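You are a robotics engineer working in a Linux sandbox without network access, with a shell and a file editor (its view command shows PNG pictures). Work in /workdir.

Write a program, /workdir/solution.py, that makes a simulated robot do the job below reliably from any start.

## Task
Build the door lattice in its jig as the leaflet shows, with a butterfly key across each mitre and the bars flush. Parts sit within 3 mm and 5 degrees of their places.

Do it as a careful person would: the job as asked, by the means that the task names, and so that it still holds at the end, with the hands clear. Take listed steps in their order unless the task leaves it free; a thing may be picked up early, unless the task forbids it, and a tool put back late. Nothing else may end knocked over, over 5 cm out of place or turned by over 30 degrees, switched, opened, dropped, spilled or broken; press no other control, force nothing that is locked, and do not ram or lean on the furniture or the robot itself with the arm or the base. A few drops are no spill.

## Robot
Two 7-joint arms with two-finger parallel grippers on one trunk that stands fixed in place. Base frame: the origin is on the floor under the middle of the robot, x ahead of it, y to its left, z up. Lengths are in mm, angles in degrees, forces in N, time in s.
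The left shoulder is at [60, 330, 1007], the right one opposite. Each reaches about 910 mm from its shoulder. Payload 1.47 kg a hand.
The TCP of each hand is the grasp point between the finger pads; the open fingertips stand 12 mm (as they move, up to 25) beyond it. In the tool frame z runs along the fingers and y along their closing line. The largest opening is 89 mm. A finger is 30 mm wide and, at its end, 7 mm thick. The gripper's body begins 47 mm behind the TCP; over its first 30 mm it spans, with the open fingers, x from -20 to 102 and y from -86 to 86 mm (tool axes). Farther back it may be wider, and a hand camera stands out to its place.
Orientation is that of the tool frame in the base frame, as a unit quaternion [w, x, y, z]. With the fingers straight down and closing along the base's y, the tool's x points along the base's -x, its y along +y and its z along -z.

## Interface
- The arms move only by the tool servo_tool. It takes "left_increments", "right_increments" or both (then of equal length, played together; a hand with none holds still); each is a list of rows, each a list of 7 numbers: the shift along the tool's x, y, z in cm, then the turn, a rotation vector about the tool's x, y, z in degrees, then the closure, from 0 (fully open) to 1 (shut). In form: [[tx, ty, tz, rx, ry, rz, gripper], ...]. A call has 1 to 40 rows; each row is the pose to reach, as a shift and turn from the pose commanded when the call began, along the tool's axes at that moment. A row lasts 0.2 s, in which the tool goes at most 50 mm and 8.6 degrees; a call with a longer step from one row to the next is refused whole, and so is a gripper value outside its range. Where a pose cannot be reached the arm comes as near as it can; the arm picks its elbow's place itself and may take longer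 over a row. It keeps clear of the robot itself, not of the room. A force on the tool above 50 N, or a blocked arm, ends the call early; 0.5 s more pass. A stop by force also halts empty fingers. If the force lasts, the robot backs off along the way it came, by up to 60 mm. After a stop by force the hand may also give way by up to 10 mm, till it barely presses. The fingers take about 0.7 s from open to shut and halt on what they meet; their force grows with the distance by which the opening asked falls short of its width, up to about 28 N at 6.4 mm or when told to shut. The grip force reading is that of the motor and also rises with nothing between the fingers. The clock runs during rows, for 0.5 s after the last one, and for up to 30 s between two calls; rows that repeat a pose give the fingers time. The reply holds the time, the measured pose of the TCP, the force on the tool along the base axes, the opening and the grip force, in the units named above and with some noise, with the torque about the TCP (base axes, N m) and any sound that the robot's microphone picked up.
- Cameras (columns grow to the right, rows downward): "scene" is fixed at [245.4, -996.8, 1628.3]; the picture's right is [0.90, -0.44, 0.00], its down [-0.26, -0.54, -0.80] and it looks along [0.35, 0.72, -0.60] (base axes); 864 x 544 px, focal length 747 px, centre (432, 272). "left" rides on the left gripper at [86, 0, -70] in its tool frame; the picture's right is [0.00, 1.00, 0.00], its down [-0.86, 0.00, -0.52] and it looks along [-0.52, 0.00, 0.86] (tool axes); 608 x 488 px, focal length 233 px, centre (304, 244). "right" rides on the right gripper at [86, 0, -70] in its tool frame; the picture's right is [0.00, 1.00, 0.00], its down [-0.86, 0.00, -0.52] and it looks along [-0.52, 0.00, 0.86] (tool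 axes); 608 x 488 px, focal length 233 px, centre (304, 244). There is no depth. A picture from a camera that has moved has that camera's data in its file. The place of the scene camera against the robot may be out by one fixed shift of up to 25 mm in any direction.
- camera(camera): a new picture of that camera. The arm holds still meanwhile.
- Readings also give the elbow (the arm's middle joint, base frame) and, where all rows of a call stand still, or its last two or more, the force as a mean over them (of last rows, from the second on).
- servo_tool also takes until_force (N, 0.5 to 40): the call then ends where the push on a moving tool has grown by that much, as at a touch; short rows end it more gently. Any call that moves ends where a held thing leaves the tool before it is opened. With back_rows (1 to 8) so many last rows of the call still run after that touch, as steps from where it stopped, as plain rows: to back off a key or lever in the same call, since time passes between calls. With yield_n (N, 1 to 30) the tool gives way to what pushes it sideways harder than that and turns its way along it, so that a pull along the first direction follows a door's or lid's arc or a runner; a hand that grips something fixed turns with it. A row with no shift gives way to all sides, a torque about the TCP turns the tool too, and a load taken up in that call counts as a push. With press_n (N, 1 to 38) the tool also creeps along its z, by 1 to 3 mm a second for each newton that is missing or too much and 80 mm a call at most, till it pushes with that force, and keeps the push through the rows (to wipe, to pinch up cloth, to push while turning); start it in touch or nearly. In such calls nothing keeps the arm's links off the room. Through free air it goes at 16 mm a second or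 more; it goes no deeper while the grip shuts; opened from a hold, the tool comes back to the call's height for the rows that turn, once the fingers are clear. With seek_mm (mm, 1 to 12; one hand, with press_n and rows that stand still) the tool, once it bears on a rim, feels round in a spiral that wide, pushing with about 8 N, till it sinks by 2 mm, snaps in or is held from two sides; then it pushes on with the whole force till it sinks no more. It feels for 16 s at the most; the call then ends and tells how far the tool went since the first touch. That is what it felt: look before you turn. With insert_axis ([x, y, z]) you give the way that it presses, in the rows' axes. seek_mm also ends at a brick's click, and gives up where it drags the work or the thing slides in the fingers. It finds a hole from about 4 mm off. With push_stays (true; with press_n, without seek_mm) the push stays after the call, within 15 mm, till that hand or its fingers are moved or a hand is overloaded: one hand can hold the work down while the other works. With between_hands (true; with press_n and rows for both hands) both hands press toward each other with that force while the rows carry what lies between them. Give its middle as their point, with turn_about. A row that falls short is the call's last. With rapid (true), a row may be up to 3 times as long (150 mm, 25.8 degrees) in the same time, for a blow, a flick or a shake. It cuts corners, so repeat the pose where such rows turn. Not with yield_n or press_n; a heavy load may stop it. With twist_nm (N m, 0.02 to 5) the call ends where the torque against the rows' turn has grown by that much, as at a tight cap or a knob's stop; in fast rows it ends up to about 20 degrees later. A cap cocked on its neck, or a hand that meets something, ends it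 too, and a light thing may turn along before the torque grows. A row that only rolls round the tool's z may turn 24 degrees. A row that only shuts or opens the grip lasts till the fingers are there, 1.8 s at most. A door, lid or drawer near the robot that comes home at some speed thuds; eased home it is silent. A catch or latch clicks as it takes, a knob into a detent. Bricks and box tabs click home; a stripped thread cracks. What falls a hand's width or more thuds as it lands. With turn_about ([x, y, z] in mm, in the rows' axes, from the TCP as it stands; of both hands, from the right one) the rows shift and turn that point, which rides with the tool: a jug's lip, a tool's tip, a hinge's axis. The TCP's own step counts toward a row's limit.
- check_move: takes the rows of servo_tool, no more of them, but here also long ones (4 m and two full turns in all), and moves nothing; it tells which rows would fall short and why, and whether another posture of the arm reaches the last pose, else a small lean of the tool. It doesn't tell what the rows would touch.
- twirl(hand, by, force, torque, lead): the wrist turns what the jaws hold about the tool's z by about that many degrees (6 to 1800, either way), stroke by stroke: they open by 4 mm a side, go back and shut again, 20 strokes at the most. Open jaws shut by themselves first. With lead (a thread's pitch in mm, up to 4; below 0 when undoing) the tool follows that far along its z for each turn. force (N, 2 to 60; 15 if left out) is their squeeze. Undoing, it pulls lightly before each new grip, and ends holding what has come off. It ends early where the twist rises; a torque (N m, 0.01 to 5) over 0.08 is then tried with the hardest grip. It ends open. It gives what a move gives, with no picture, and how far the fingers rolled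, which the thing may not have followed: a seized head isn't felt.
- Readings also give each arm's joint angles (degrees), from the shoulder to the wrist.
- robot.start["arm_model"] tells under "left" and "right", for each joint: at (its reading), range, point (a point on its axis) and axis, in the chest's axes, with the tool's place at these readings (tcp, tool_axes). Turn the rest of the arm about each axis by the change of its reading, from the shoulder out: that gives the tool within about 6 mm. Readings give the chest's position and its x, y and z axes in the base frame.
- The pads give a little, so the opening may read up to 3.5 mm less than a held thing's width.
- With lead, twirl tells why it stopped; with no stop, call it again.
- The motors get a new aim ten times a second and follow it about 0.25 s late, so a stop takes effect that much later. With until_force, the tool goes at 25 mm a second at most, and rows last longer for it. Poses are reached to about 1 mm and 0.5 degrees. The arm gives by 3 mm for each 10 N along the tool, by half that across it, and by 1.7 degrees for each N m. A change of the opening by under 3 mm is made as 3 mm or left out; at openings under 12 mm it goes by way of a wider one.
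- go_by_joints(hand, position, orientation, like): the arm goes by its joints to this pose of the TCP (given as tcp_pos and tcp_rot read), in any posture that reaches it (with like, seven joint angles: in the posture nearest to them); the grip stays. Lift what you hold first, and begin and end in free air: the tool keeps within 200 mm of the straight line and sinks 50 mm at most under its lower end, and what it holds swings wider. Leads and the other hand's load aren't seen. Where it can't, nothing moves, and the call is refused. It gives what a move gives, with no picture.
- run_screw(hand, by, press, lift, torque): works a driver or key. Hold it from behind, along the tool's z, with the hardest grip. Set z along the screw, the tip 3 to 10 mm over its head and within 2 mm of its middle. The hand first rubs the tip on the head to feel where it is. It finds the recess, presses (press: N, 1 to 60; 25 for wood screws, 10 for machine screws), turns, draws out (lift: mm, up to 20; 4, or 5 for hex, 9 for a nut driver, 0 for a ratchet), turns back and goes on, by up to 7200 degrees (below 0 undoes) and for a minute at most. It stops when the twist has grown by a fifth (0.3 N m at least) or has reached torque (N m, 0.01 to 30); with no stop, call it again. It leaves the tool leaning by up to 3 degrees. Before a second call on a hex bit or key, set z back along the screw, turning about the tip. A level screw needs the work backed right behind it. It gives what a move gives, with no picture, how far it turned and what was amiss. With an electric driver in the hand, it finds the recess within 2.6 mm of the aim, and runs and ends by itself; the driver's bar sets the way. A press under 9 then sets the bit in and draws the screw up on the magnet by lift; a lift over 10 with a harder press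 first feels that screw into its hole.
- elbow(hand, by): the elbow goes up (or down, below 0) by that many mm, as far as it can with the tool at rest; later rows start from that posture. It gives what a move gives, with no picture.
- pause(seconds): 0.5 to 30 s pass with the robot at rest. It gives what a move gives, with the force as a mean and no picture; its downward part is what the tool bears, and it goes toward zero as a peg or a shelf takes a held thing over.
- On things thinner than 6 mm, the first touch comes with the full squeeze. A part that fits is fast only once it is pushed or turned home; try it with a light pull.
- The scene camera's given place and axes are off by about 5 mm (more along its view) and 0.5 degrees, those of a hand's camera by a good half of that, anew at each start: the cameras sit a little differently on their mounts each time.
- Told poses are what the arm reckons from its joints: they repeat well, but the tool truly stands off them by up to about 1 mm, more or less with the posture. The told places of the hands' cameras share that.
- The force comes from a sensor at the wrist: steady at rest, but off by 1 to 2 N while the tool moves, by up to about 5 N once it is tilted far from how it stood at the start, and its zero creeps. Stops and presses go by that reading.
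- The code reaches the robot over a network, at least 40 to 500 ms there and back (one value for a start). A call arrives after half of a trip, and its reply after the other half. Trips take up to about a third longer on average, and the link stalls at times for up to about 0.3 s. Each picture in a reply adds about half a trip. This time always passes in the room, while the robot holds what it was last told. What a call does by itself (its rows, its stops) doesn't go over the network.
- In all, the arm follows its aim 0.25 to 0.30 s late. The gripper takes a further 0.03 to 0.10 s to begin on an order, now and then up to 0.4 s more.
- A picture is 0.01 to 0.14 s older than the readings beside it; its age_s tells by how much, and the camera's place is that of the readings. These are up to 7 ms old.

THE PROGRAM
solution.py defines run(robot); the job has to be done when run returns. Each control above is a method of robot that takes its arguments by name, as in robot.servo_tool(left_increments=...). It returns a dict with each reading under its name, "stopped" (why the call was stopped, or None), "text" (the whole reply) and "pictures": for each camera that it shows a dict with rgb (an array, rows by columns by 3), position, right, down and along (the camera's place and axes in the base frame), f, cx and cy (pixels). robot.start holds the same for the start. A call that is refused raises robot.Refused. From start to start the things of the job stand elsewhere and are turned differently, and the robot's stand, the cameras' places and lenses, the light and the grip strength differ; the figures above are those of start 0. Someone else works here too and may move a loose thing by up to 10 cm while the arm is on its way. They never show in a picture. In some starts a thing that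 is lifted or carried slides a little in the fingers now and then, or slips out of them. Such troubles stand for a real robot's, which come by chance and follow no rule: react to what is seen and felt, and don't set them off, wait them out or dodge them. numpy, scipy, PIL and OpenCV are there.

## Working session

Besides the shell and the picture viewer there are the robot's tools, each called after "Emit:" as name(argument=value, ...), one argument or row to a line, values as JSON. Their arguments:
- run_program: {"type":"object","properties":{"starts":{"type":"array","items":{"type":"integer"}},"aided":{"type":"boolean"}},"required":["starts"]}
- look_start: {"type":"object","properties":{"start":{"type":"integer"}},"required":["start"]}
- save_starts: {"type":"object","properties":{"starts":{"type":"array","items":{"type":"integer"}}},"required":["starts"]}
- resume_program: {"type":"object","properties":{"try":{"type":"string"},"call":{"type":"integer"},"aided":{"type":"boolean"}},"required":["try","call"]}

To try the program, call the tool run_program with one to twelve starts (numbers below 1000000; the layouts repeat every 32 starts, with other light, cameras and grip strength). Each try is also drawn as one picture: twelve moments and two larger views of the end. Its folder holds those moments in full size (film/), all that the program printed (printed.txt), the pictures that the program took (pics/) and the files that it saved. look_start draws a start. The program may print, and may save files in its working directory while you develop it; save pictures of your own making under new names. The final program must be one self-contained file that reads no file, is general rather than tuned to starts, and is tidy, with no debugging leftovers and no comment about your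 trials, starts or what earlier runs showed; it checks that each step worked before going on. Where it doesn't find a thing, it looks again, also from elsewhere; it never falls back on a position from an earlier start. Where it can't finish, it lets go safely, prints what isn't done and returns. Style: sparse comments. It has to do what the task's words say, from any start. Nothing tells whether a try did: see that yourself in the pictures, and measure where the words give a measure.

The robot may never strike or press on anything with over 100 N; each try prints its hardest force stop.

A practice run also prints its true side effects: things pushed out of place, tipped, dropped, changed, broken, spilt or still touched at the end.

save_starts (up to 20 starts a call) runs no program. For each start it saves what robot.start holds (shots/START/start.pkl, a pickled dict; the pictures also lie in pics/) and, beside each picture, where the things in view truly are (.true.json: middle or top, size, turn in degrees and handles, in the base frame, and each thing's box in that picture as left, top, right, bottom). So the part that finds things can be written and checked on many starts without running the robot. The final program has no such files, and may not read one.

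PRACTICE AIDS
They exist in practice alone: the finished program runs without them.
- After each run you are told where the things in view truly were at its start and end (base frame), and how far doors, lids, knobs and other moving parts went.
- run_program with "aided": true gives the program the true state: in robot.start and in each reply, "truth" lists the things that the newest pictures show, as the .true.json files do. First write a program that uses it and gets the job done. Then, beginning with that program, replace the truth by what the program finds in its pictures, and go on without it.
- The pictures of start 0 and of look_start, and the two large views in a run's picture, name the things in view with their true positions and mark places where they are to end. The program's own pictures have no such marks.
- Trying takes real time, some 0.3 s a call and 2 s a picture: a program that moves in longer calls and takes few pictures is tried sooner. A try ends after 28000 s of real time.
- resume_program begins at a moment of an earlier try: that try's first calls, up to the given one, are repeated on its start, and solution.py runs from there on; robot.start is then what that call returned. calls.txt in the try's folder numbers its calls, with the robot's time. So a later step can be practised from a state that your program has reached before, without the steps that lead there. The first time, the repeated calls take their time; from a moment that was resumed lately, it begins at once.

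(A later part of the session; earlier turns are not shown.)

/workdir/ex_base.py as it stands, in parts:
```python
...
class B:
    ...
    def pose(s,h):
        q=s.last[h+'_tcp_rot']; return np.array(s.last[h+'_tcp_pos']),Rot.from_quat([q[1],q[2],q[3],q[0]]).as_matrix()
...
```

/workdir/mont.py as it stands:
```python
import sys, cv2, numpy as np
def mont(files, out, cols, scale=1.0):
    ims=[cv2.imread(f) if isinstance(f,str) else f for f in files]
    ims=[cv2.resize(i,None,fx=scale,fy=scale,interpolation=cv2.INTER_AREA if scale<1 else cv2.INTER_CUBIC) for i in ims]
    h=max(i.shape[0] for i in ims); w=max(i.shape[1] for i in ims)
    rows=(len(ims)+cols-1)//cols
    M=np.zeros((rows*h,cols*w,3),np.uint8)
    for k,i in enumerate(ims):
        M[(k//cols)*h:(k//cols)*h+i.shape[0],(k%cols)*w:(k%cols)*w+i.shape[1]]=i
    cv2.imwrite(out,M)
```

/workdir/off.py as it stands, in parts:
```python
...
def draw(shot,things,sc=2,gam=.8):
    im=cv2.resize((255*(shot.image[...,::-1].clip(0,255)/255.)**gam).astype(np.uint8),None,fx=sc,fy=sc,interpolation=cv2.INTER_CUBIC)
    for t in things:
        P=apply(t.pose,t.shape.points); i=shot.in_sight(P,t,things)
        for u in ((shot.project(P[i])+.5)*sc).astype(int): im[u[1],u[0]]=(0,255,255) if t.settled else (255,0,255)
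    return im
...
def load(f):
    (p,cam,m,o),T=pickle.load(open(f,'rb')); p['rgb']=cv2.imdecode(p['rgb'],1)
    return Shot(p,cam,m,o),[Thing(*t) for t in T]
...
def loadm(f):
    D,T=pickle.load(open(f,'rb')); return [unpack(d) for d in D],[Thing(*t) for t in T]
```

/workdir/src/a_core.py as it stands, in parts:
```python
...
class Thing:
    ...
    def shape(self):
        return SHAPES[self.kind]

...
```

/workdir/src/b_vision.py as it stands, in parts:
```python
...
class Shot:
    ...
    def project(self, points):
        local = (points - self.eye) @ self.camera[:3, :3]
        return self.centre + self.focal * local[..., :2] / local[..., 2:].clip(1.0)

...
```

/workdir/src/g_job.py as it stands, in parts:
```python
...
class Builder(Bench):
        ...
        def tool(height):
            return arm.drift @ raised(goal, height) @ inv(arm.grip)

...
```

```bash
cd /workdir && grep -v found runs/020_start0/log.txt | sed -n '/far left key/,/lower bar 1/p' | cut -c1-200
```

```text
207 ##### far left key
207 == key left (array([-14.5,   0. ,   9.5]), 0, 40, 15.6, array([0., 0., 0.])) 28.6 6.8 [ 608.   -160.18  740.45    0.     -0.    -17.53] [830.15 189.15 762.45   0.     0.   -44.92]
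211 seen 1.0 [-0.12  0.06 -0.    0.   -0.   -0.27] drift [ 0.1  -0.07 -0.14] 64.4
213 seen 1.0 [-0.06 -0.02  0.02  0.    0.    0.03] drift [-0.1 -0.  -0.2] 28.3
217 held 1.0 slip [ 0.1  -0.27  0.    0.   -0.   -0.21] drift [-0.02  0.16 -0.12] w 16.0
223 held 0.93 slip [ 0.04 -0.09  0.   -0.   -0.    0.02] drift [ 0.17 -0.25  0.22] w 16.0
225 held 0.92 slip [-0.01  0.28  0.    0.    0.   -0.11] drift [ 0.34 -0.16 -0.15] w 16.0
227    caught -0.98 [ 0.5  -0.14] [ 0.6 -0.7  2.6]
227   insert -0.98 [ 0.57  0.35 -0.91  0.08 -0.18  0.12] [ 0.6 -0.7  2.6]
228   open 16.0 19.3 [0.6 0.7 2.4]
233 measured 1.0
233 OFFSETS 0.53 -0.33 [ 0.06  0.06 -0.34  0.02 -0.04  1.59]
233 ##### far right key
233 == key right (array([-14.5,   0. ,   9.5]), 0, 40, 15.6, array([0., 0., 0.])) 28.6 6.9 [ 584.84 -263.79  740.45   -0.      0.    -11.66] [830.46 -28.85 762.45   0.     0.    45.08]
240 seen 1.0 [ 0.09  0.13 -0.02 -0.   -0.    0.42] drift [0.01 0.61 0.02] 64.7
242 seen 1.0 [-0.22  0.07 -0.01 -0.   -0.   -0.23] drift [ 0.14  0.58 -0.35] 28.8
246 held 1.0 slip [ 0.55  0.24 -0.   -0.    0.    0.34] drift [-0.07  0.5  -0.12] w 16.0
256 held 0.92 slip [-0.11  0.02  0.    0.   -0.    0.41] drift [ 0.14  0.76 -0.32] w 16.0
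258 held 1.0 slip [ 0.07  0.03  0.    0.   -0.    0.25] drift [-0.06  0.6   0.16] w 16.0
260    caught 0.78 [-0.16  0.06] [-1.4 -0.8  3.6]
260   insert 0.78 [-0.01  0.11  0.81 -0.08 -0.08  0.01] [-1.4 -0.8  3.6]
261   open 16.0 19.6 [ 0.  -0.1  0.1]
266 measured 1.0
266 OFFSETS 0.61 0.29 [0.23 0.53 0.24 0.06 0.18 0.07]
266 ##### near left key
266 == key right (array([-14.5,   0. ,   9.5]), 0, 20, 15.6, array([0., 0., 0.])) 28.6 5.8 [ 542.56 -336.74  740.45    0.      0.    -22.53] [612.15 188.85 762.45   0.     0.    45.08]
271 seen 1.0 [ 0.57  0.28 -0.01  0.   -0.    0.28] drift [-0.26  0.85 -0.37] 65.2
273 seen 1.0 [ 0.13  0.1  -0.01  0.   -0.    0.41] drift [-0.14  0.56 -0.43] 28.3
277 held 0.91 slip [ 0.63 -0.14  0.    0.   -0.   -0.04] drift [-0.35  0.67 -0.43] w 16.0
281 held 0.64 slip [ 0.83 -1.72  0.    0.    0.   -0.32] drift [ 0.57 -0.   -0.28] w 16.0
281   WIDE 0.64 [ 0.83 -1.72  0.    0.    0.   -0.32]
283 held 0.69 slip [-0.8  -1.08  0.   -0.    0.   -0.24] drift [0.33 0.09 0.12] w 16.0
283   WIDE 0.73 [-2.83 -0.88 -3.   -0.02  3.54 -0.03]
285    caught 7.07 [0.78 0.27] [-0.2 -0.2  0. ]
287   insert 6.97 [-0.96  0.17  6.94 -0.36  0.31  0.03] [-0.2 -0.4  1.4]
289 held 0.64 slip [-0.19 -1.13  0.01  0.   -0.   -0.24] drift [ 0.4   0.18 -0.01] w 15.7
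289   WIDE 0.64 [-0.19 -1.13  0.01  0.   -0.   -0.24]
291    caught 6.81 [-0.05  0.03] [ 0.1 -0.1  0.5]
293   insert 6.51 [-1.1  -0.67  6.51 -0.19  0.13 -0.17] [-0.3 -0.1  1.4]
295 held 0.82 slip [-0.15 -0.77 -0.   -0.    0.   -0.19] drift [ 0.3  -0.08 -0.12] w 15.7
297    caught 6.65 [-0.24  0.34] [0.  0.2 0.5]
299   insert 6.35 [-0.2  -1.38  6.42  0.36 -0.52 -0.04] [-0.8  0.   2. ]
301 held 0.45 slip [-0.12 -0.41  0.    0.   -0.   -0.13] drift [ 0.38 -0.09  0.03] w 15.7
301   WIDE 0.53 [-1.61 -0.23 -3.69 -0.03  1.74 -0.01]
303    caught 3.34 [0.84 0.61] [-0.2 -0.3  0.7]
305   insert 3.04 [ 0.43 -1.34  3.12  0.05 -0.44 -0.08] [-0.8 -2.4  7.5]
307 held 0.24 slip [-0.16 -0.12 -0.    0.   -0.   -0.08] drift [ 0.45  0.03 -0.04] w 15.7
307   WIDE 0.48 [-4.   -0.11  2.72 -0.07  4.6  -0.01]
307 TROUBLE the key has slid in the fingers
312 held 0.5 slip [ 0.2  -0.24  0.    0.   -0.   -0.14] drift [ 0.28  0.11 -0.19] w 15.7
312   WIDE 0.62 [-5.63 -0.11  0.61 -0.03  2.15 -0.  ]
314   open 15.7 19.3 [ 0.  -0.1 -0.1]
327 inspect [ 550.78 -119.04  755.45]
327 == key left (array([ 0. , -7. ,  9.5]), 90, 20, 27.7, array([0., 0., 0.])) 40.7 3.1 [ 554.3  -117.86  735.98    0.38   -0.17  174.79] [ 612.15  188.85  762.45   -0.     -0.   -134.92]
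335 seen 1.0 [-3.6  -1.8   0.04 -0.03  0.01 -6.82] drift [ 0.21  0.02 -0.21] 65.2
337 seen 1.0 [ 0.   -0.16  0.04  0.   -0.    0.19] drift [ 0.17 -0.04 -0.17] 40.3
341 held 0.98 slip [-0.84 -1.3   0.    0.   -0.    0.53] drift [ 0.09  0.24 -0.3 ] w 28.0
343 held 0.98 slip [ 0.95  0.92  0.    0.    0.   -0.44] drift [ 0.31  0.01 -0.05] w 28.0
345 held 0.95 slip [ 0.11 -0.02 -0.   -0.    0.   -0.15] drift [ 0.16 -0.1  -0.32] w 28.0
347    caught 3.24 [0.15 0.18] [-0.2 -0.2 -0.1]
349    caught -2.76 [-0.05  0.18] [-0.5  0.   0.2]
349   insert -2.76 [-0.06 -0.17 -2.76 -0.01 -0.05 -0.03] [-0.5  0.   0.2]
350   open 28.0 30.8 [-0.2 -0.4  0.1]
355 measured 0.89
355 OFFSETS 1.14 0.63 [-0.42 -0.95  0.51 -0.15  0.42  0.37]
355 ##### near right key
355 == key right (array([ 0. , -7. ,  9.5]), 90, 30, 27.7, array([0., 0., 0.])) 40.7 4.1 [ 848.08 -398.63  740.45    0.     -0.    -80.28] [612.46 -29.15 762.45   0.     0.   -44.92]
361 seen 1.0 [-0.29 -0.15  0.02  0.    0.   -0.62] drift [-0.15  0.39 -0.34] 64.7
363 seen 1.0 [-0.11  0.24  0.02  0.   -0.   -0.07] drift [-0.39  0.71 -0.48] 40.9
367 held 0.93 slip [-0.19  0.64  0.    0.    0.   -0.4 ] drift [-0.15  0.61 -0.29] w 28.0
370 held 0.77 slip [ 0.23 -0.23 -0.    0.   -0.    0.03] drift [ 0.5   0.36 -0.24] w 28.0
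370   WIDE 0.86 [0.1  0.9  3.17 1.93 0.01 0.01]
372 held 0.98 slip [-0.23 -0.07  0.   -0.    0.    0.42] drift [ 0.17  0.24 -0.12] w 28.0
374    caught 2.77 [0.3 0.5] [0.2 0.  0.9]
376   insert 2.37 [-0.39  0.22  2.39  0.13 -0.07  0.07] [1.  0.8 1.6]
378 held 0.91 slip [ 0.17 -0.09 -0.    0.   -0.   -0.03] drift [-0.14  0.1  -0.37] w 28.0
380    caught 2.6 [0.22 0.4 ] [ 0.  -0.3  0.4]
382   insert 2.6 [-0.24  0.66  2.62  0.11 -0.06  0.04] [-2.2 -1.2  8.8]
384 held 0.98 slip [-0.1   0.01  0.   -0.    0.    0.1 ] drift [-0.2   0.02 -0.29] w 28.0
386    caught 2.7 [-0.17  0.02] [0.3 0.5 0.7]
388   insert 2.7 [ 0.38  0.5   2.71  0.06 -0.13 -0.03] [-0.2  0.1  1.5]
390 held 0.91 slip [ 0.04 -0.02 -0.    0.    0.    0.05] drift [-0.3   0.01 -0.25] w 28.0
392    caught 2.59 [0.32 0.22] [ 0.  -0.3  0.1]
394   insert 2.39 [ 0.09  0.68  2.4   0.14  0.1  -0.07] [-2.2 -0.8  8.3]
396 held 0.95 slip [-0.06  0.03 -0.   -0.    0.    0.09] drift [-0.31  0.03  0.22] w 28.0
398    caught 3.3 [-0.37  0.14] [0.3 0.8 0.5]
400   insert 2.9 [ 0.15  0.57  2.88 -0.19 -0.18  0.21] [0.5 0.4 1.4]
400 TROUBLE the key didn't go in
405 held 0.79 slip [ 0.36 -0.06  0.    0.   -0.   -0.47] drift [-0.19 -0.18  0.06] w 28.0
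405   WIDE 0.89 [ 0.11 -0.24 -2.41  0.6  -0.01  0.01]
407   open 28.0 30.8 [-0.1  0.1 -0.2]
419 inspect [ 551.64 -120.16  755.45]
419 == key right (array([ 0. , -7. ,  9.5]), 90, 20, 27.7, array([0., 0., 0.])) 40.7 3.1 [ 551.66 -120.52  740.46   -0.17   -0.27   -0.12] [612.46 -29.15 762.45   0.     0.   -44.92]
425 seen 1.0 [-0.08 -0.06  0.02 -0.    0.   -0.07] drift [ 0.15 -0.19 -0.13] 64.4
427 seen 1.0 [-0.03  0.08  0.02  0.   -0.    0.12] drift [ 0.04 -0.14  0.15] 40.3
431 held 0.93 slip [ 0.16 -0.7  -0.   -0.    0.   -0.35] drift [ 0.27 -0.08 -0.2 ] w 28.0
433 held 0.77 slip [ 0.22  0.15 -0.   -0.   -0.   -0.17] drift [ 0.23  0.07 -0.41] w 28.0
433   WIDE 0.92 [-0.12 -1.69 -5.21  4.37  0.02  0.02]
435 held 0.91 slip [-0.15  0.09  0.   -0.   -0.   -0.21] drift [-0.37  0.26  0.29] w 28.0
437    caught 3.33 [ 0.28 -0.04] [-0.4  0.   0.1]
439    caught 1.93 [-0.92 -0.14] [-0.6 -0.4 -0.3]
441   insert 2.23 [ 0.17 -0.32  2.23  0.   -0.22 -0.06] [-5.8 -3.5  9. ]
443 held 0.93 slip [ 0.13  0.02 -0.   -0.   -0.   -0.12] drift [0.24 0.05 0.47] w 28.0
445    caught 2.74 [-0.31 -0.42] [-0.8 -0.4  0.2]
447   insert 2.24 [ 0.85 -0.77  2.22  0.23  0.07 -0.23] [-0.6 -0.3  0.4]
449 held 0.91 slip [-0.09 -0.06  0.    0.   -0.    0.04] drift [0.23 0.13 0.27] w 28.0
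451    caught 3.15 [ 0.37 -0.1 ] [-0.8 -0.3  0. ]
453    caught -2.65 [-0.53 -1.1 ] [-4.1 -3.   2.4]
453   insert -2.65 [ 0.37 -1.44 -2.62 -0.39  0.05  0.02] [-4.1 -3.   2.4]
454   open 28.0 30.8 [-0.2 -0.1  0. ]
459 measured 1.0
459 OFFSETS 0.45 0.23 [ 0.01  0.22  0.15 -0.2   0.21 -0.58]
459 ##### lower bar 1
```

```bash
cd /workdir && cat > v6.py <<'EOF'
from off import *
# crop around the highest non-settled thing (held)
ims=[]
for a in sys.argv[1:]:
    r,n,c=a.split(':')
    s,T=load(f'runs/{r}_start{n}/s{int(c):04d}.pkl')
    t=min([t for t in T if not t.settled],key=lambda t:np.linalg.norm(t.pose[:3,3]-s.tool[:3,3]))
    u=s.project(t.hull); c0=u.mean(0); h=max(np.ptp(u,axis=0).max()*.8,50); sc=480/(2*h)
    for TT in ([],T):
        im=draw(s,TT,sc); x,y=((c0-h)*sc).astype(int).clip(0); im=im[y:y+480,x:x+480]; ims.append(cv2.copyMakeBorder(im,0,480-im.shape[0],0,480-im.shape[1],0))
mont(ims,'tmp/a.png',4)
EOF
python v6.py 020:0:277 020:0:281 020:0:283 020:0:341 020:0:370 020:0:433
```

```text
(no output)
```

View /workdir/tmp/a.png

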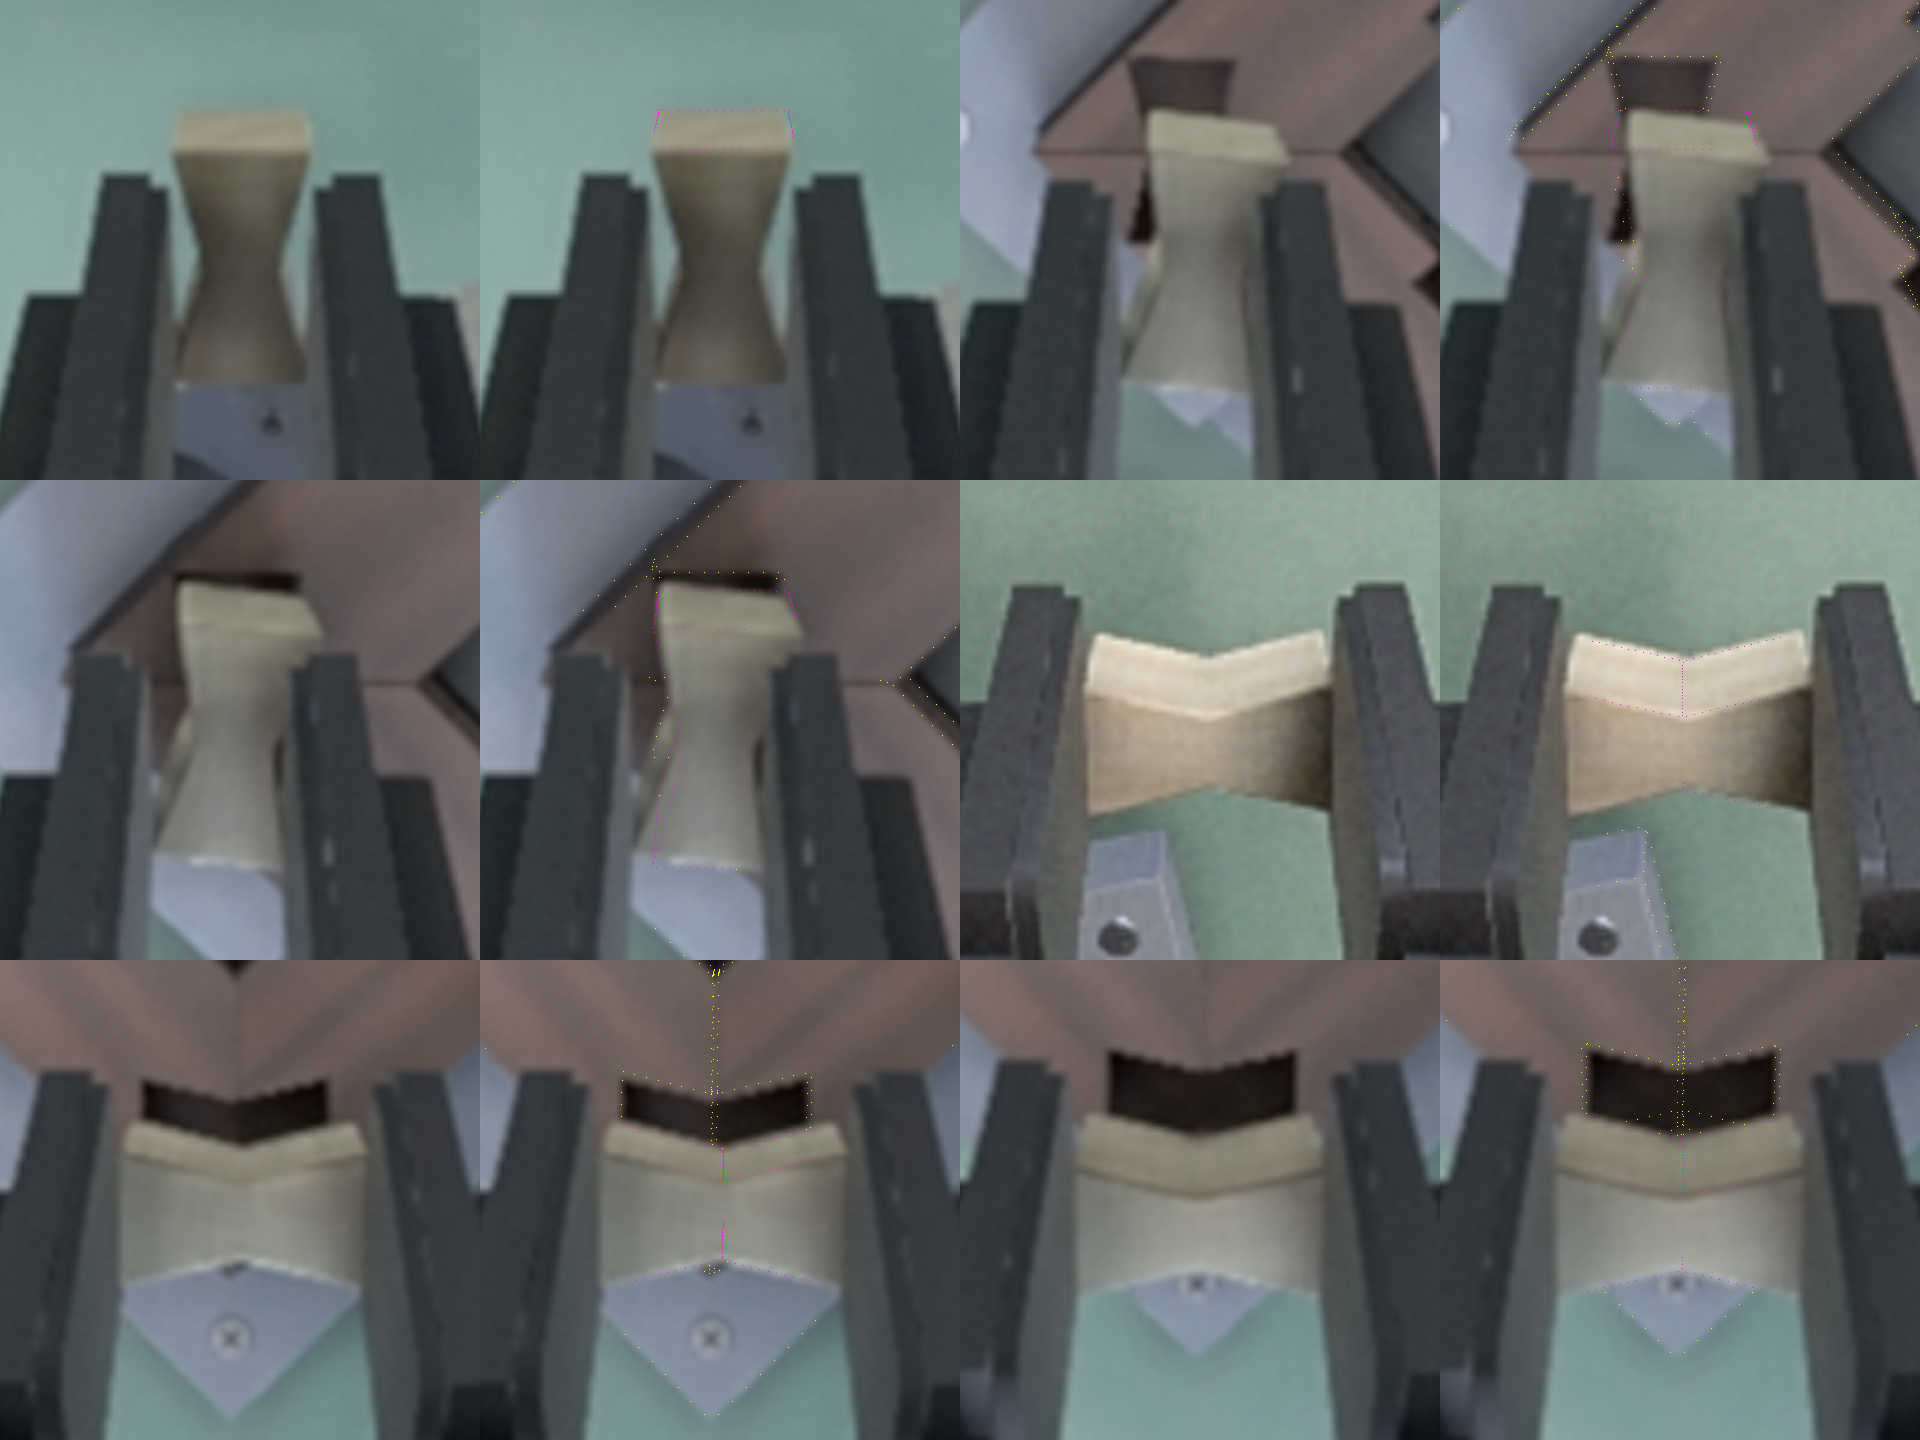

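```bash
cd /workdir && grep -hE "^(14[0-9]|46[5-9]|47[0-9]|48[0-9]|49[0-3]|54[0-9]|55[0-9]) " runs/020_start1/log.txt | cut -c1-160; echo;  grep -hE "^(24[0-9]|25[0-9]|26[0-9]|27[0-9]) " runs/020_start15/log.txt | cut -c1-160; echo; grep -hE "^(29[0-9]|3[0-3][0-9]) " runs/020_start6/log.txt | cut -c1-160; python v6.py 020:1:471 020:1:549 020:15:245 020:15:269 020:6:307 020:1:516
```

```text
140 seen 1.0 [-0.02 -0.34  0.21 -0.   -0.    0.  ] drift [-0.  0.  0.] 45.5
144 held 0.46 slip [-0.32 -0.83 -0.    0.    0.   -0.05] drift [-0. -0.  0.] w 43.2
144   WIDE 0.95 [-0.18  0.43 -0.12  0.45  0.   -0.1 ]
148 held 0.08 slip [-0.04 -0.95 -0.    0.    0.    0.02] drift [ 0.03  0.06 -0.31] w 43.2
148   WIDE 0.8 [-0.04 -0.    0.06 -0.28  0.02 -0.  ]
466 held 1.0 slip [ 0.05 -0.26  0.    0.   -0.   -0.12] drift [ 0.06  0.13 -0.26] w 28.1
469 held 1.0 slip [-0.   -0.04 -0.   -0.   -0.    0.05] drift [ 0.3  -0.07  0.2 ] w 28.1
471 held 0.8 slip [ 0.05  0.01  0.    0.    0.   -0.06] drift [0.36 0.34 0.25] w 28.1
471   WIDE 0.93 [-0.02 -2.59 -3.44 -5.69 -0.01  0.  ]
473    caught 2.95 [-0.24 -0.87] [-1.6 -0.3  0.5]
475   insert 2.05 [ 0.28 -0.2   2.1   0.32 -0.46  0.06] [-3.6  0.   8.5]
477 held 1.0 slip [-0.03 -0.56 -0.   -0.   -0.    0.08] drift [0.42 0.44 0.41] w 28.1
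479    caught 2.31 [ 0.09 -0.09] [-0.9 -0.1  0.5]
481   insert 2.11 [ 0.77 -0.81  2.1  -0.04  0.   -0.03] [-6.   1.   8.4]
483 held 0.91 slip [ 0.   -0.16 -0.   -0.    0.   -0.09] drift [0.28 0.5  0.27] w 28.1
485    caught 1.97 [ 0.36 -0.01] [-0.7 -0.2  0.7]
487   insert 1.67 [ 0.54 -0.91  1.72  0.44  0.04  0.37] [-4.9 -0.7  6.8]
488   open 28.1 32.0 [-0.8 -0.1  0.2]
493 measured 0.44
493 TROUBLE the key isn't where it was put
540 seen 1.0 [ 0.02  0.06 -0.01  0.   -0.   -0.24] drift [ 0.03 -0.07 -0.3 ] 28.9
544 held 0.81 slip [-0.13  0.57  0.    0.    0.   -0.13] drift [ 0.1   0.03 -0.33] w 16.1
547 held 0.86 slip [ 0.73  0.01 -0.   -0.   -0.   -0.02] drift [ 0.47  0.34 -0.15] w 16.1
549 held 0.73 slip [-0.4   0.07  0.    0.    0.    0.04] drift [ 0.57  0.05 -0.18] w 16.1
549   WIDE 0.9 [ 0.99  0.03  7.45 -0.04 14.01  0.01]
551    caught 12.09 [0.02 0.2 ] [1.3 0.9 0.8]
553    caught 10.89 [-0.08  0.6 ] [1.7 1.8 1.2]
555   insert 10.99 [ 0.08  0.54 11.    0.28 -0.01  0.21] [2.8 2.9 0.4]
557 held 0.0 slip [-0.43 -0.14 -0.   -0.    0.    0.04] drift [ 0.36  0.46 -0.1 ] w 16.1
557   WIDE 0.91 [  0.69  -0.39  -4.67   0.03 -13.09  -0.01]
559    caught 10.53 [ 0.25 -1.35] [1.6 1.  0.6]

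241 held 0.9 slip [ 0.08  0.83  0.    0.    0.   -0.16] drift [ 0.55 -0.04  0.17] w 28.0
243 held 1.0 slip [-0.08  0.16  0.   -0.    0.   -0.07] drift [-0.24 -0.05 -0.16] w 28.0
245 held 0.78 slip [-0.12  0.04  0.   -0.    0.   -0.18] drift [-0.08  0.09 -0.08] w 28.0
245   WIDE 0.89 [-0.03 -1.72 -3.15  2.25  0.01 -0.02]
247    caught 4.65 [0.41 0.2 ] [0.  0.1 0. ]
249    caught 3.25 [-0.19 -0.1 ] [-0.1  0.2 -0.2]
251    caught -2.45 [-0.09 -0.  ] [-0.4  0.2 -0.4]
251   insert -2.45 [-0.02 -0.25 -2.43 -0.27  0.13  0.12] [-0.4  0.2 -0.4]
252   open 28.0 30.8 [ 0.   0.2 -0.2]
257 measured 1.0
257 OFFSETS 0.82 -0.05 [-0.13 -0.8  -0.07 -0.06 -0.08  0.05]
257 ##### near right key
257 == key right (array([ 0. , -7. ,  9.5]), 90, 10, 27.7, array([0., 0., 0.])) 40.7 3.0 [ 387.35 -287.62  739.75    0.      0.    -64.14] [ 461.28 -129.51  761
263 seen 0.97 [-0.29  0.04  0.02  0.   -0.   -0.56] drift [-0.08  0.14 -0.4 ] 64.8
265 seen 1.0 [0.07 0.07 0.03 0.   0.   0.21] drift [-0.27 -0.01 -0.34] 40.8
269 held 0.75 slip [ 0.13  0.61  0.    0.    0.   -0.37] drift [-0.13 -0.07 -0.62] w 28.0
269   WIDE 0.84 [-0.15  1.54  0.73  3.23  0.    0.  ]
271 held 0.71 slip [ 0.08  0.03 -0.   -0.    0.    0.02] drift [-0.32 -0.11  0.26] w 28.0
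271   WIDE 0.86 [ 0.   -1.   -1.04 -1.38 -0.   -0.  ]
273 held 0.9 slip [ 0.08  0.17  0.    0.    0.   -0.05] drift [-0.52 -0.2   0.29] w 28.0
275    caught 0.46 [0.53 0.14] [0.2 0.2 1.1]
275   insert 0.46 [ 0.18  0.4   0.47 -0.12  0.15  0.03] [0.2 0.2 1.1]
276   open 28.0 30.8 [0.4 0.4 0.1]

295 seen 1.0 [-0.17  0.06  0.01 -0.   -0.    0.26] drift [-0.29 -0.2  -0.29] 65.3
297 seen 1.0 [-0.01  0.01  0.03 -0.    0.   -0.12] drift [-0.47 -0.53 -0.37] 28.1
301 held 1.0 slip [-0.05 -0.54  0.    0.   -0.   -0.47] drift [-0.56 -0.15 -0.39] w 16.0
307 held 0.76 slip [-0.02  0.41 -0.   -0.   -0.   -0.08] drift [0.11 1.11 0.15] w 16.0
307   WIDE 0.77 [-1.28  0.31 -1.93 -0.03  4.68  0.  ]
309 held 0.92 slip [-0.02 -0.23  0.    0.   -0.   -0.15] drift [0.01 1.46 0.  ] w 16.0
311    caught 4.63 [0.01 0.05] [ 0.8 -1.   0. ]
313    caught 2.73 [-0.59 -0.45] [ 0.6 -1.1  0. ]
315    caught 1.33 [-0.69  0.05] [-2.8 -1.8  4. ]
317   insert 0.43 [-0.17  0.15  0.47  0.03 -0.11 -0.09] [-8.8 -3.2  8.5]
318   open 16.0 19.6 [ 0.9 -0.9 -0.1]
323 measured 0.74
323 OFFSETS 2.69 1.88 [-1.92  0.02  1.36  0.22 -2.03 -1.04]
331    caught 13.11 [-0.49  0.23] [ 0.8 -2.1  0.3]
333    caught 10.41 [1.81 0.33] [ 0.3 -2.5  1.2]
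335 pressed (array([ 0. ,  0. , 20.3]), 315, 40, 0, array([0., 0., 0.])) 10.20671960840923
```

View /workdir/tmp/a.png

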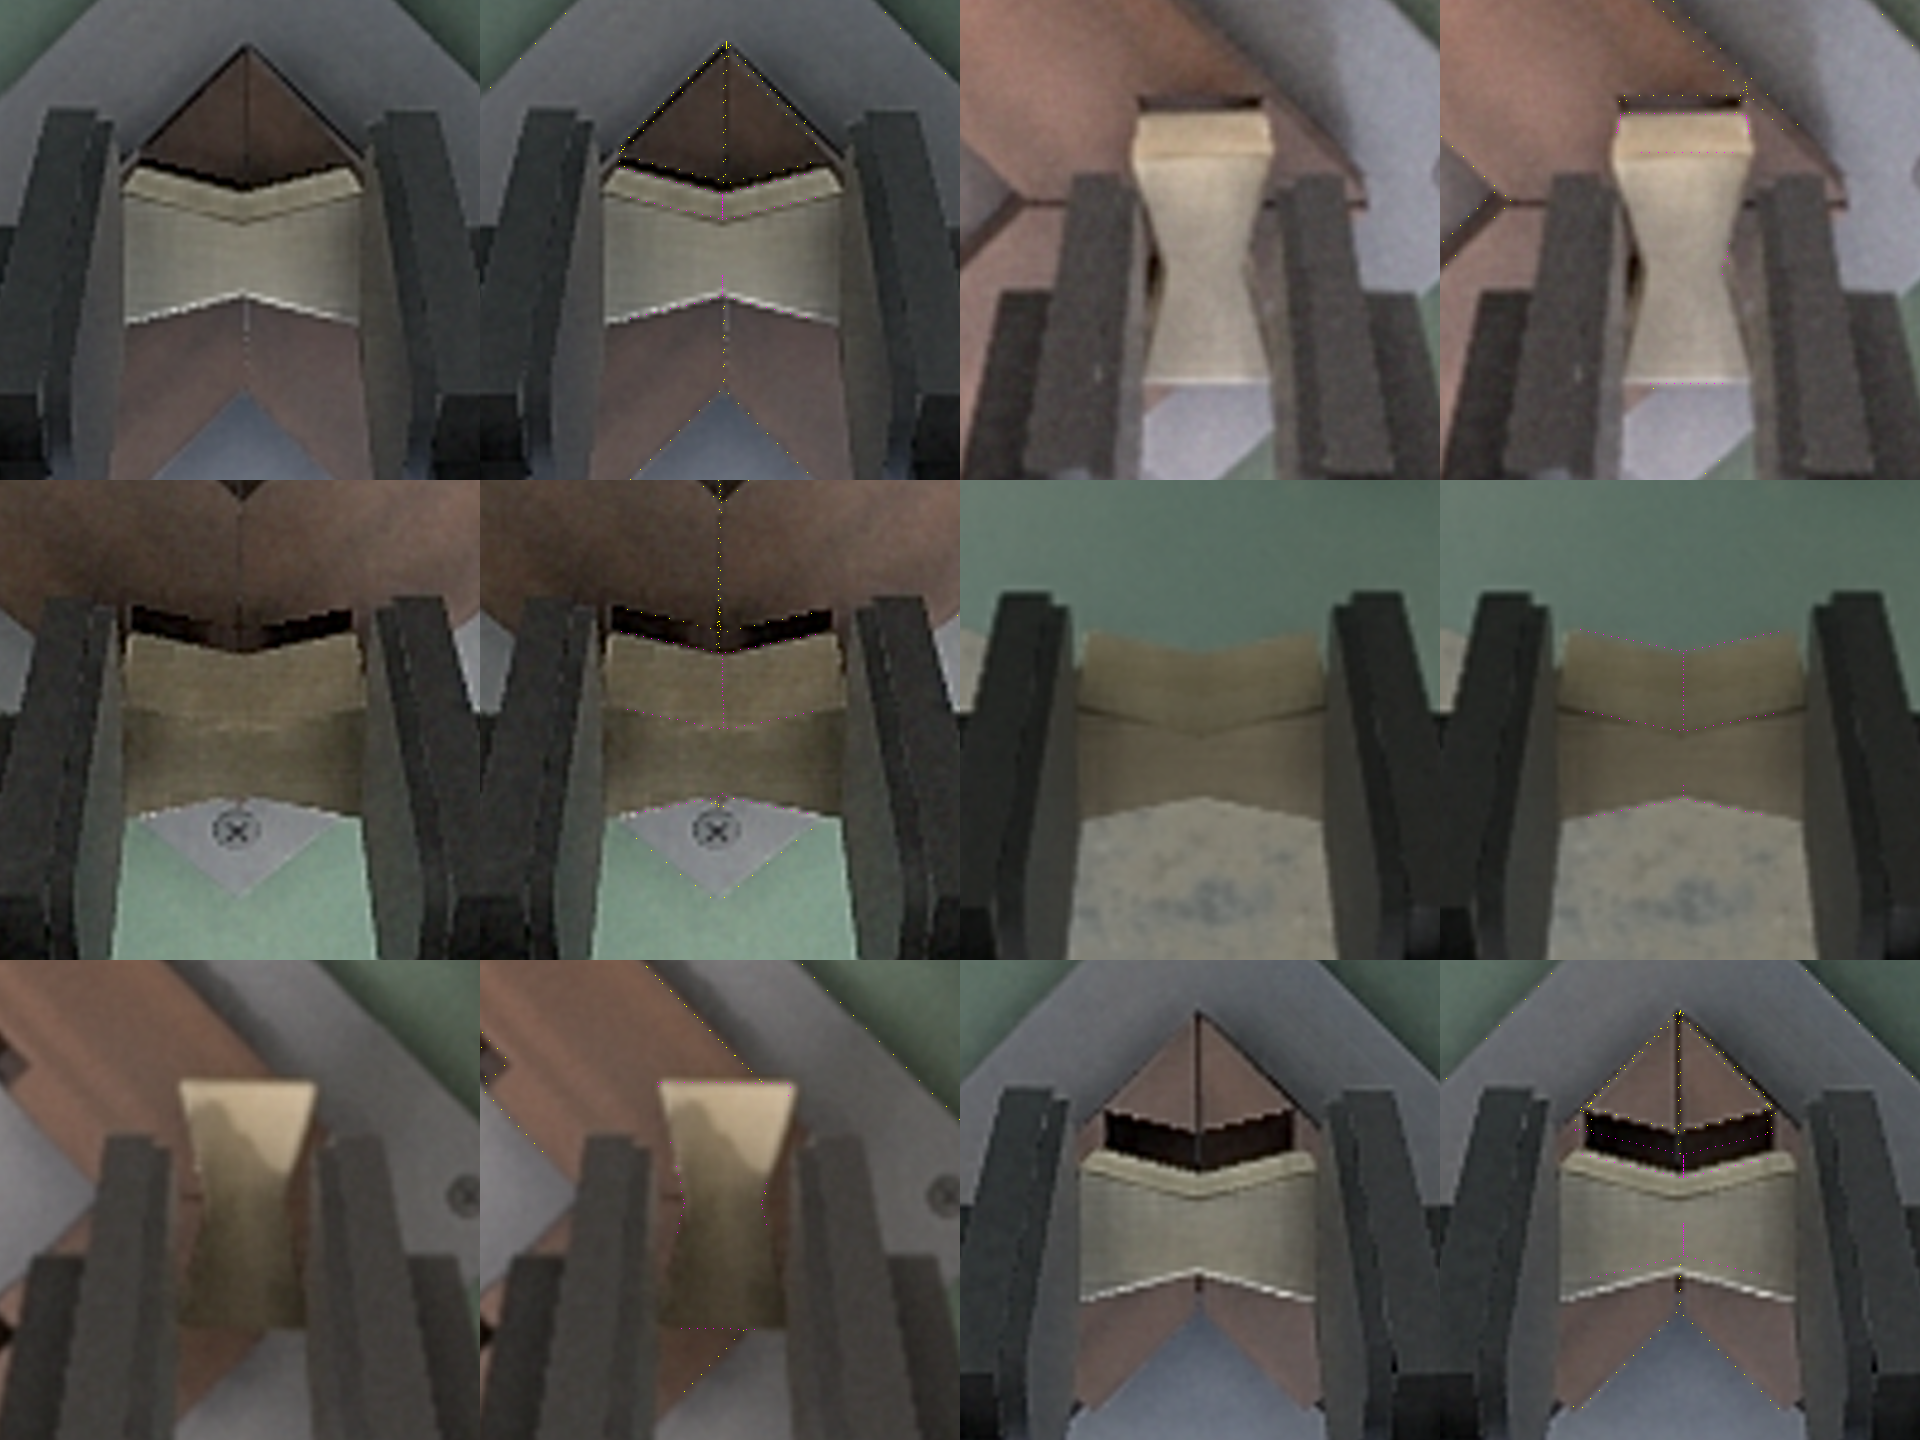

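```bash
cd /workdir && cat v5.py; python v5.py 020:1:144 020:1:148 020:13:146 020:13:178
```

```text
from off import *
# show matched samples for loose thing nearest to the tool
ims=[]
def drawm(s,T,t,sc=3):
    im=cv2.resize((255*(s.image[...,::-1].clip(0,255)/255.)**.9).astype(np.uint8),None,fx=sc,fy=sc,interpolation=cv2.INTER_CUBIC)
    i=s.clear_edges(T,[t])[t]
    P,off,w,g,_=match_edges(s,t,i,3); near=np.abs(off)<.55+.25*np.linalg.norm(g,axis=1); cr=t.crisp(i); U=(s.project(P)+.5)*sc
    for u,n,ww,c in zip(U.astype(int),near,w,cr): cv2.circle(im,tuple(map(int,u)),1 if c else 0,(0,255,0) if n and ww>0 else (0,0,255),-1)
    lo=(U.min(0)-60).clip(0).astype(int); hi=(U.max(0)+60).astype(int)
    return im[lo[1]:hi[1],lo[0]:hi[0]]
if __name__=='__main__':
  for a in sys.argv[1:]:
    r,n,c=a.split(':')
    s,T=load(f'runs/{r}_start{n}/s{int(c):04d}.pkl')
    t=min([t for t in T[2:]],key=lambda t:np.linalg.norm(t.pose[:2,3]-s.tool[:2,3]))
    ims.append(drawm(s,T,t))
  mont(ims,'tmp/a.png',6)
```

View /workdir/tmp/a.png

```text
read_image /workdir/tmp/a.png failed: ret.returncode=1, ret.stderr=b'convert: the picture is 10476x337 pixels; each side may be at most 4096\n'
```

```bash
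cd /workdir && sed -i "s#mont(ims,'tmp/a.png',6)#mont(ims,'tmp/a.png',max(1,1900//max(i.shape[1] for i in ims)))#" v5.py; python v5.py 020:1:144 020:1:148 020:13:146 020:13:178
```

```text
(no output)
```

View /workdir/tmp/a.png

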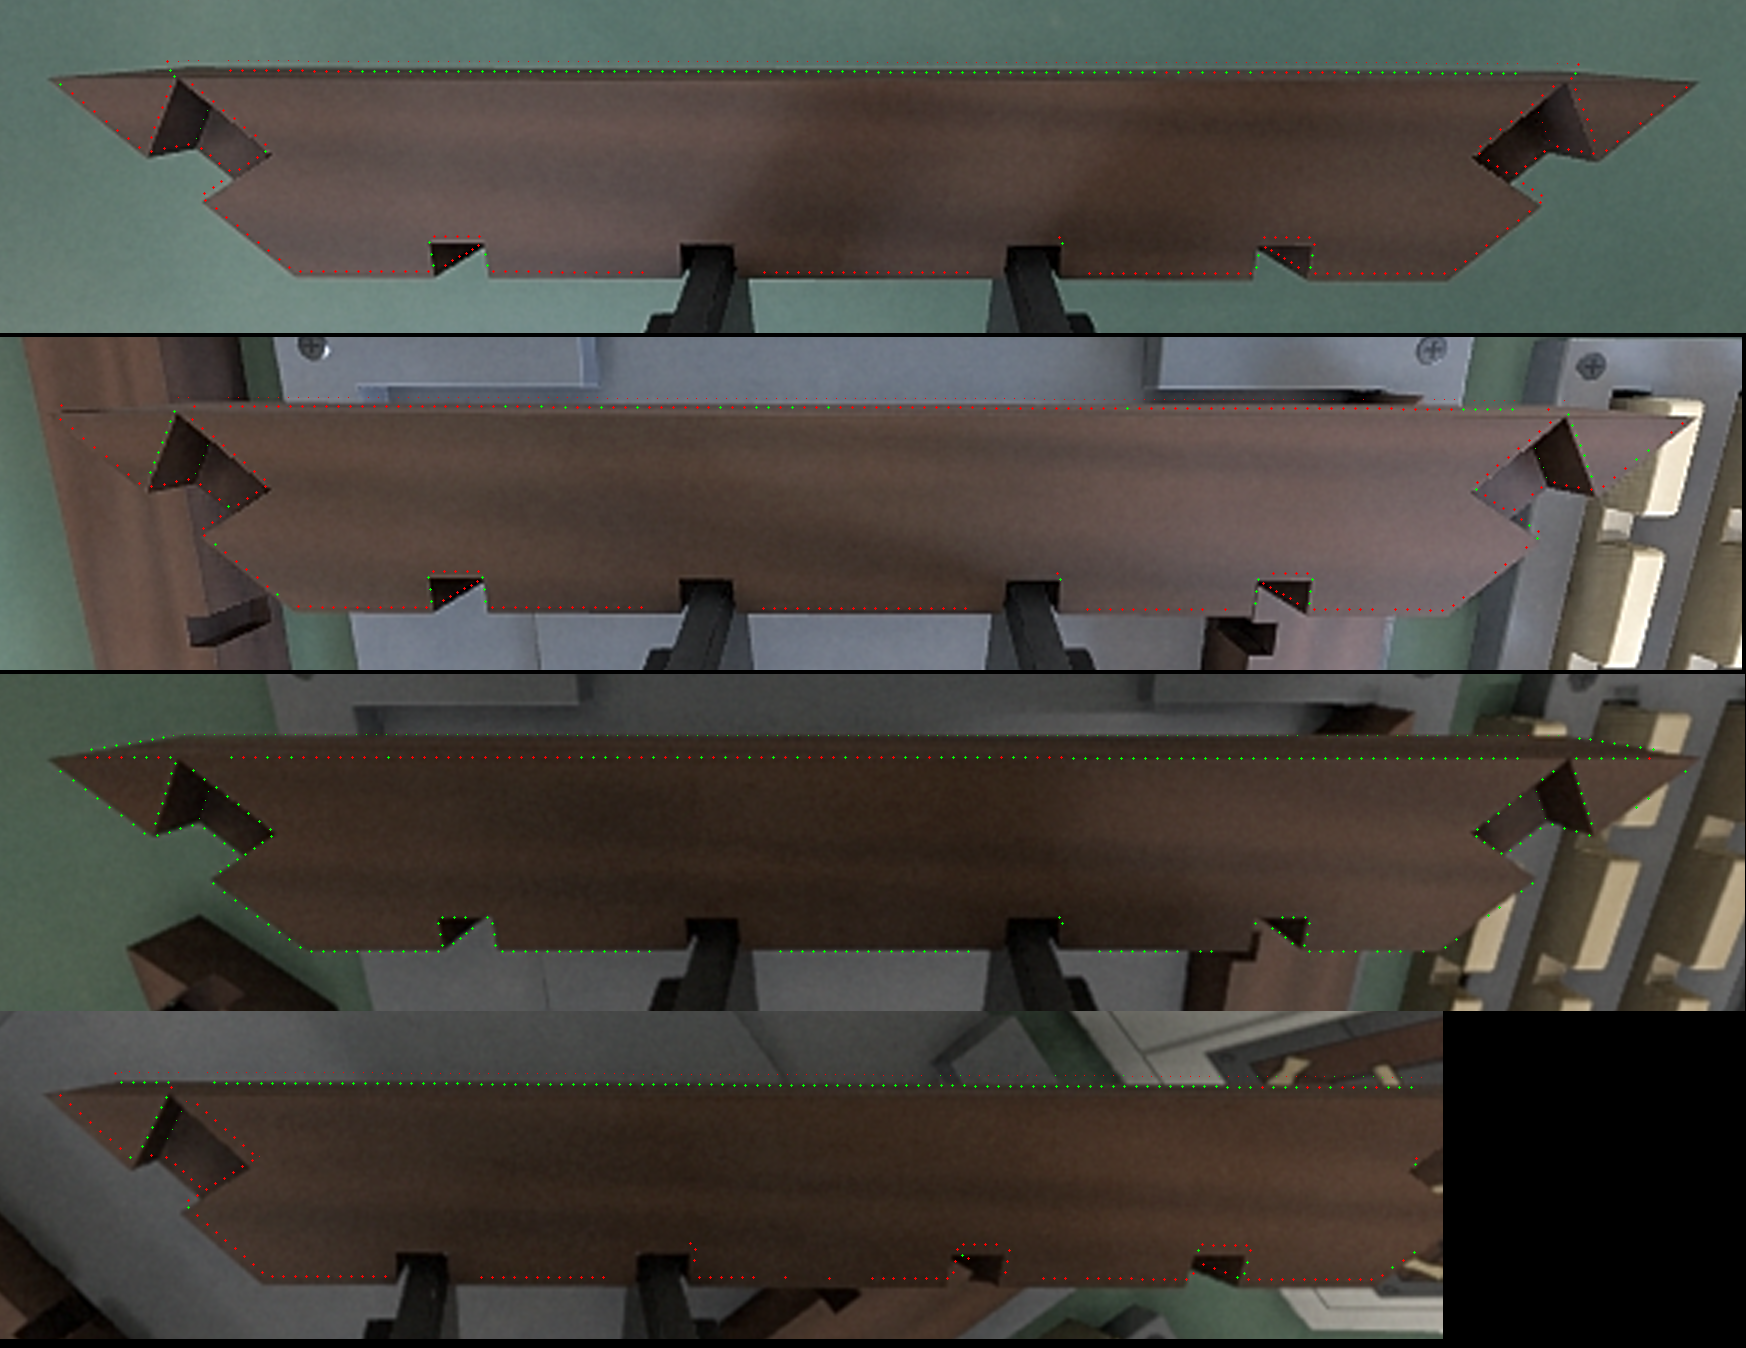

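```bash
cd /workdir && cat > v7.py <<'EOF'
from off import *
# run:start:call:x:y[:half]  crops of all shots in an m-file around a base-frame point
ims=[]
for a in sys.argv[1:]:
    r,n,c,x,y,*h=a.split(':'); h=float(h[0]) if h else 40
    S,T=loadm(f'runs/{r}_start{n}/m{int(c):04d}.pkl'); P=np.array([float(x),float(y),768.])
    for s in S[:4]:
        c0=s.project(P); hh=h*s.focal/((P-s.eye)@s.camera[:3,2]); sc=470/(2*hh)
        im=draw(s,T,sc); x0,y0=((c0-hh)*sc).astype(int).clip(0); im=im[y0:y0+470,x0:x0+470]; ims.append(cv2.copyMakeBorder(im,0,470-im.shape[0],0,470-im.shape[1],0))
mont(ims,'tmp/a.png',4)
EOF
python v7.py 020:1:493:780:139 020:1:503:780:139 020:6:323:829:-181 020:10:158:780:79:150 020:6:208:829:-72:150; grep -E "^(158|16[0-9]) " runs/020_start10/log.txt | cut -c1-150;  grep -E "^(14[5-9]|15[0-7]) " runs/020_start10/log.txt | cut -c1-150; grep -E "^(19[0-9]|20[0-9]|21[0-9]|22[01]) " runs/020_start6/log.txt | cut -c1-150; grep -E "^(340|50[0-9]|51[0-9]|52[0-9]) " runs/020_start1/log.txt | cut -c1-190
```

```text
158 measured 0.71
158 OFFSETS 3.52 1.92 [0.54 0.01 0.81 3.37 0.11 0.99]
162    caught 10.18 [-0.31  0.03] [ 0.5 -1.6  1.8]
164 pressed (array([-0. ,  0. , 25.2]), 270, 40, 0, array([0., 0., 0.])) 10.078966046752726
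169 measured 0.84
169 OFFSETS 1.4 1.29 [ 0.09  1.35  0.45  2.84 -0.02 -0.01]
169 ##### left rail
169 == rail left (array([ 0. , 40.3,  4.3]), -90, 14, 43.3, array([0., 0., 0.])) 45.3 13.3 [692.44 475.32 740.04  -0.     0.    -7.13] [ 670.84  188.8
145 held 0.94 slip [-0.32  0.29  0.01 -0.    0.   -0.05] drift [ 0.02 -0.07  0.  ] w 43.2
148 held 0.81 slip [ 0.03 -0.01  0.01 -0.    0.   -0.02] drift [ 0.64  0.23 -0.43] w 43.2
150 held 0.9 slip [ 0.01  0.01  0.   -0.    0.    0.01] drift [ 0.24 -0.09 -0.12] w 43.2
152    caught -0.38 [-0.02 -0.56] [ 0.2 -0.5  3.4]
152   insert -0.38 [-0.53 -0.12 -0.24 -0.25 -0.11 -0.05] [ 0.2 -0.5  3.4]
153   open 43.2 46.5 [-0.6  0.5  3.2]
190 seen 0.99 [-0.23 -0.58  0.17 -0.   -0.   -0.05] drift [0.26 0.19 0.33] 64.8
192 seen 1.0 [-0.37 -0.16  0.02 -0.   -0.    0.03] drift [0.04 0.05 0.02] 44.9
196 held 1.0 slip [-0.15 -0.52  0.   -0.   -0.   -0.08] drift [0.35 0.28 0.16] w 43.2
198 held 0.94 slip [-0.02  0.04  0.   -0.    0.   -0.02] drift [0.16 0.85 0.12] w 43.2
200 held 0.96 slip [ 0.01  0.02  0.   -0.    0.   -0.01] drift [ 0.44  0.93 -0.21] w 43.2
202    caught -0.26 [0.23 0.37] [ 0.6 -1.5  2.8]
202   insert -0.26 [ 0.42 -0.38 -0.1  -0.27 -0.07  0.01] [ 0.6 -1.5  2.8]
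203   open 43.2 46.1 [ 0.5 -1.3  0.2]
208 measured 0.89
208 OFFSETS 3.84 2.86 [0.28 1.72 1.4  3.53 0.25 0.93]
212    caught 12.28 [0.24 1.07] [ 1.  -2.4  0.7]
214    caught 10.78 [ 0.24 -0.43] [ 0.1 -2.7  1.4]
216 pressed (array([-0. ,  0. , 25.5]), 270, 40, 0, array([0., 0., 0.])) 10.876308170015818
221 measured 0.87
221 OFFSETS 1.07 0.89 [ 0.65  0.72 -0.04  2.78  0.07  0.05]
221 ##### left rail
221 == rail left (array([10.9,  0. ,  5. ]), 180, 20, 32, array([0., 0., 0.])) 45 2.1 [ 799.4   246.9   738.9    -0.      0.   -172.92] [ 719.94   40.
503 inspect [780.73 138.96 754.27]
503 gone key [781.98 140.35 762.32   0.36  -0.07 -41.44] [0.46 0.63 0.57]
503 anyhow key 1.0 [782.7  141.19 766.84  41.96 -17.4  -42.61] [1.   0.69 0.67 0.66 0.65 0.6 ]
503 OFFSETS 9.92 10.97 [ 0.58  4.05  5.57 44.32 -0.04  0.03]
503 == key left (array([ 0. , -7. ,  9.5]), 90, 30, 27.7, array([0., 0., 0.])) 40.7 9.7 [782.7  141.19 766.84 -21.41 -51.61 126.8 ] [779.43 138.73 761.27   0.     0.   -44.95]
507 seen 1.0 [-0.16  0.17  0.14  0.    0.47 -0.48] drift [-0.18 -0.11 -0.71] 64.7
509 seen 1.0 [ 0.03  0.03  0.03 -0.   -0.03  0.04] drift [-0.37 -0.12 -0.89] 40.8
513 held 1.0 slip [-0.15  0.31  0.3  -0.    0.   -0.  ] drift [-0.18 -0.06 -0.62] w 28.1
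514 refused it found no way there; nothing moved [774.18 132.67 835.48]
516 held 0.27 slip [ 0.78  1.81 -0.   -0.    0.    0.14] drift [0.2  0.4  0.23] w 28.1
516   WIDE 0.95 [ 0.06 -0.69  0.31 -1.57  0.01 -0.02]
518 held 0.02 slip [ 0.42  1.91 -0.    0.   -0.   -0.18] drift [0.33 0.07 0.31] w 28.1
518   WIDE 0.94 [-0.01 -1.42 -0.03 -4.93  0.   -0.01]
520    caught 6.69 [ 0.03 -0.43] [-1.  -0.2  0.5]
522    caught 0.89 [0.23 0.17] [-3.8 -0.2  5.6]
522   insert 0.89 [-0.13  0.32  0.9   0.07  0.26  0.04] [-3.8 -0.2  5.6]
523   open 28.1 30.7 [-0.7  0.   0.4]
528 measured 1.0
528 OFFSETS 0.43 0.49 [-0.33  0.28  0.32  0.03  0.66 -0.01]
528 ##### far right key
528 == key right (array([-14.5,   0. ,   9.5]), 0, 20, 15.6, array([0., 0., 0.])) 28.6 6.2 [ 486.6  -318.42  739.28   -0.      0.    -36.48] [779.61 -79.27 761.27   0.     0.    45.05]
```

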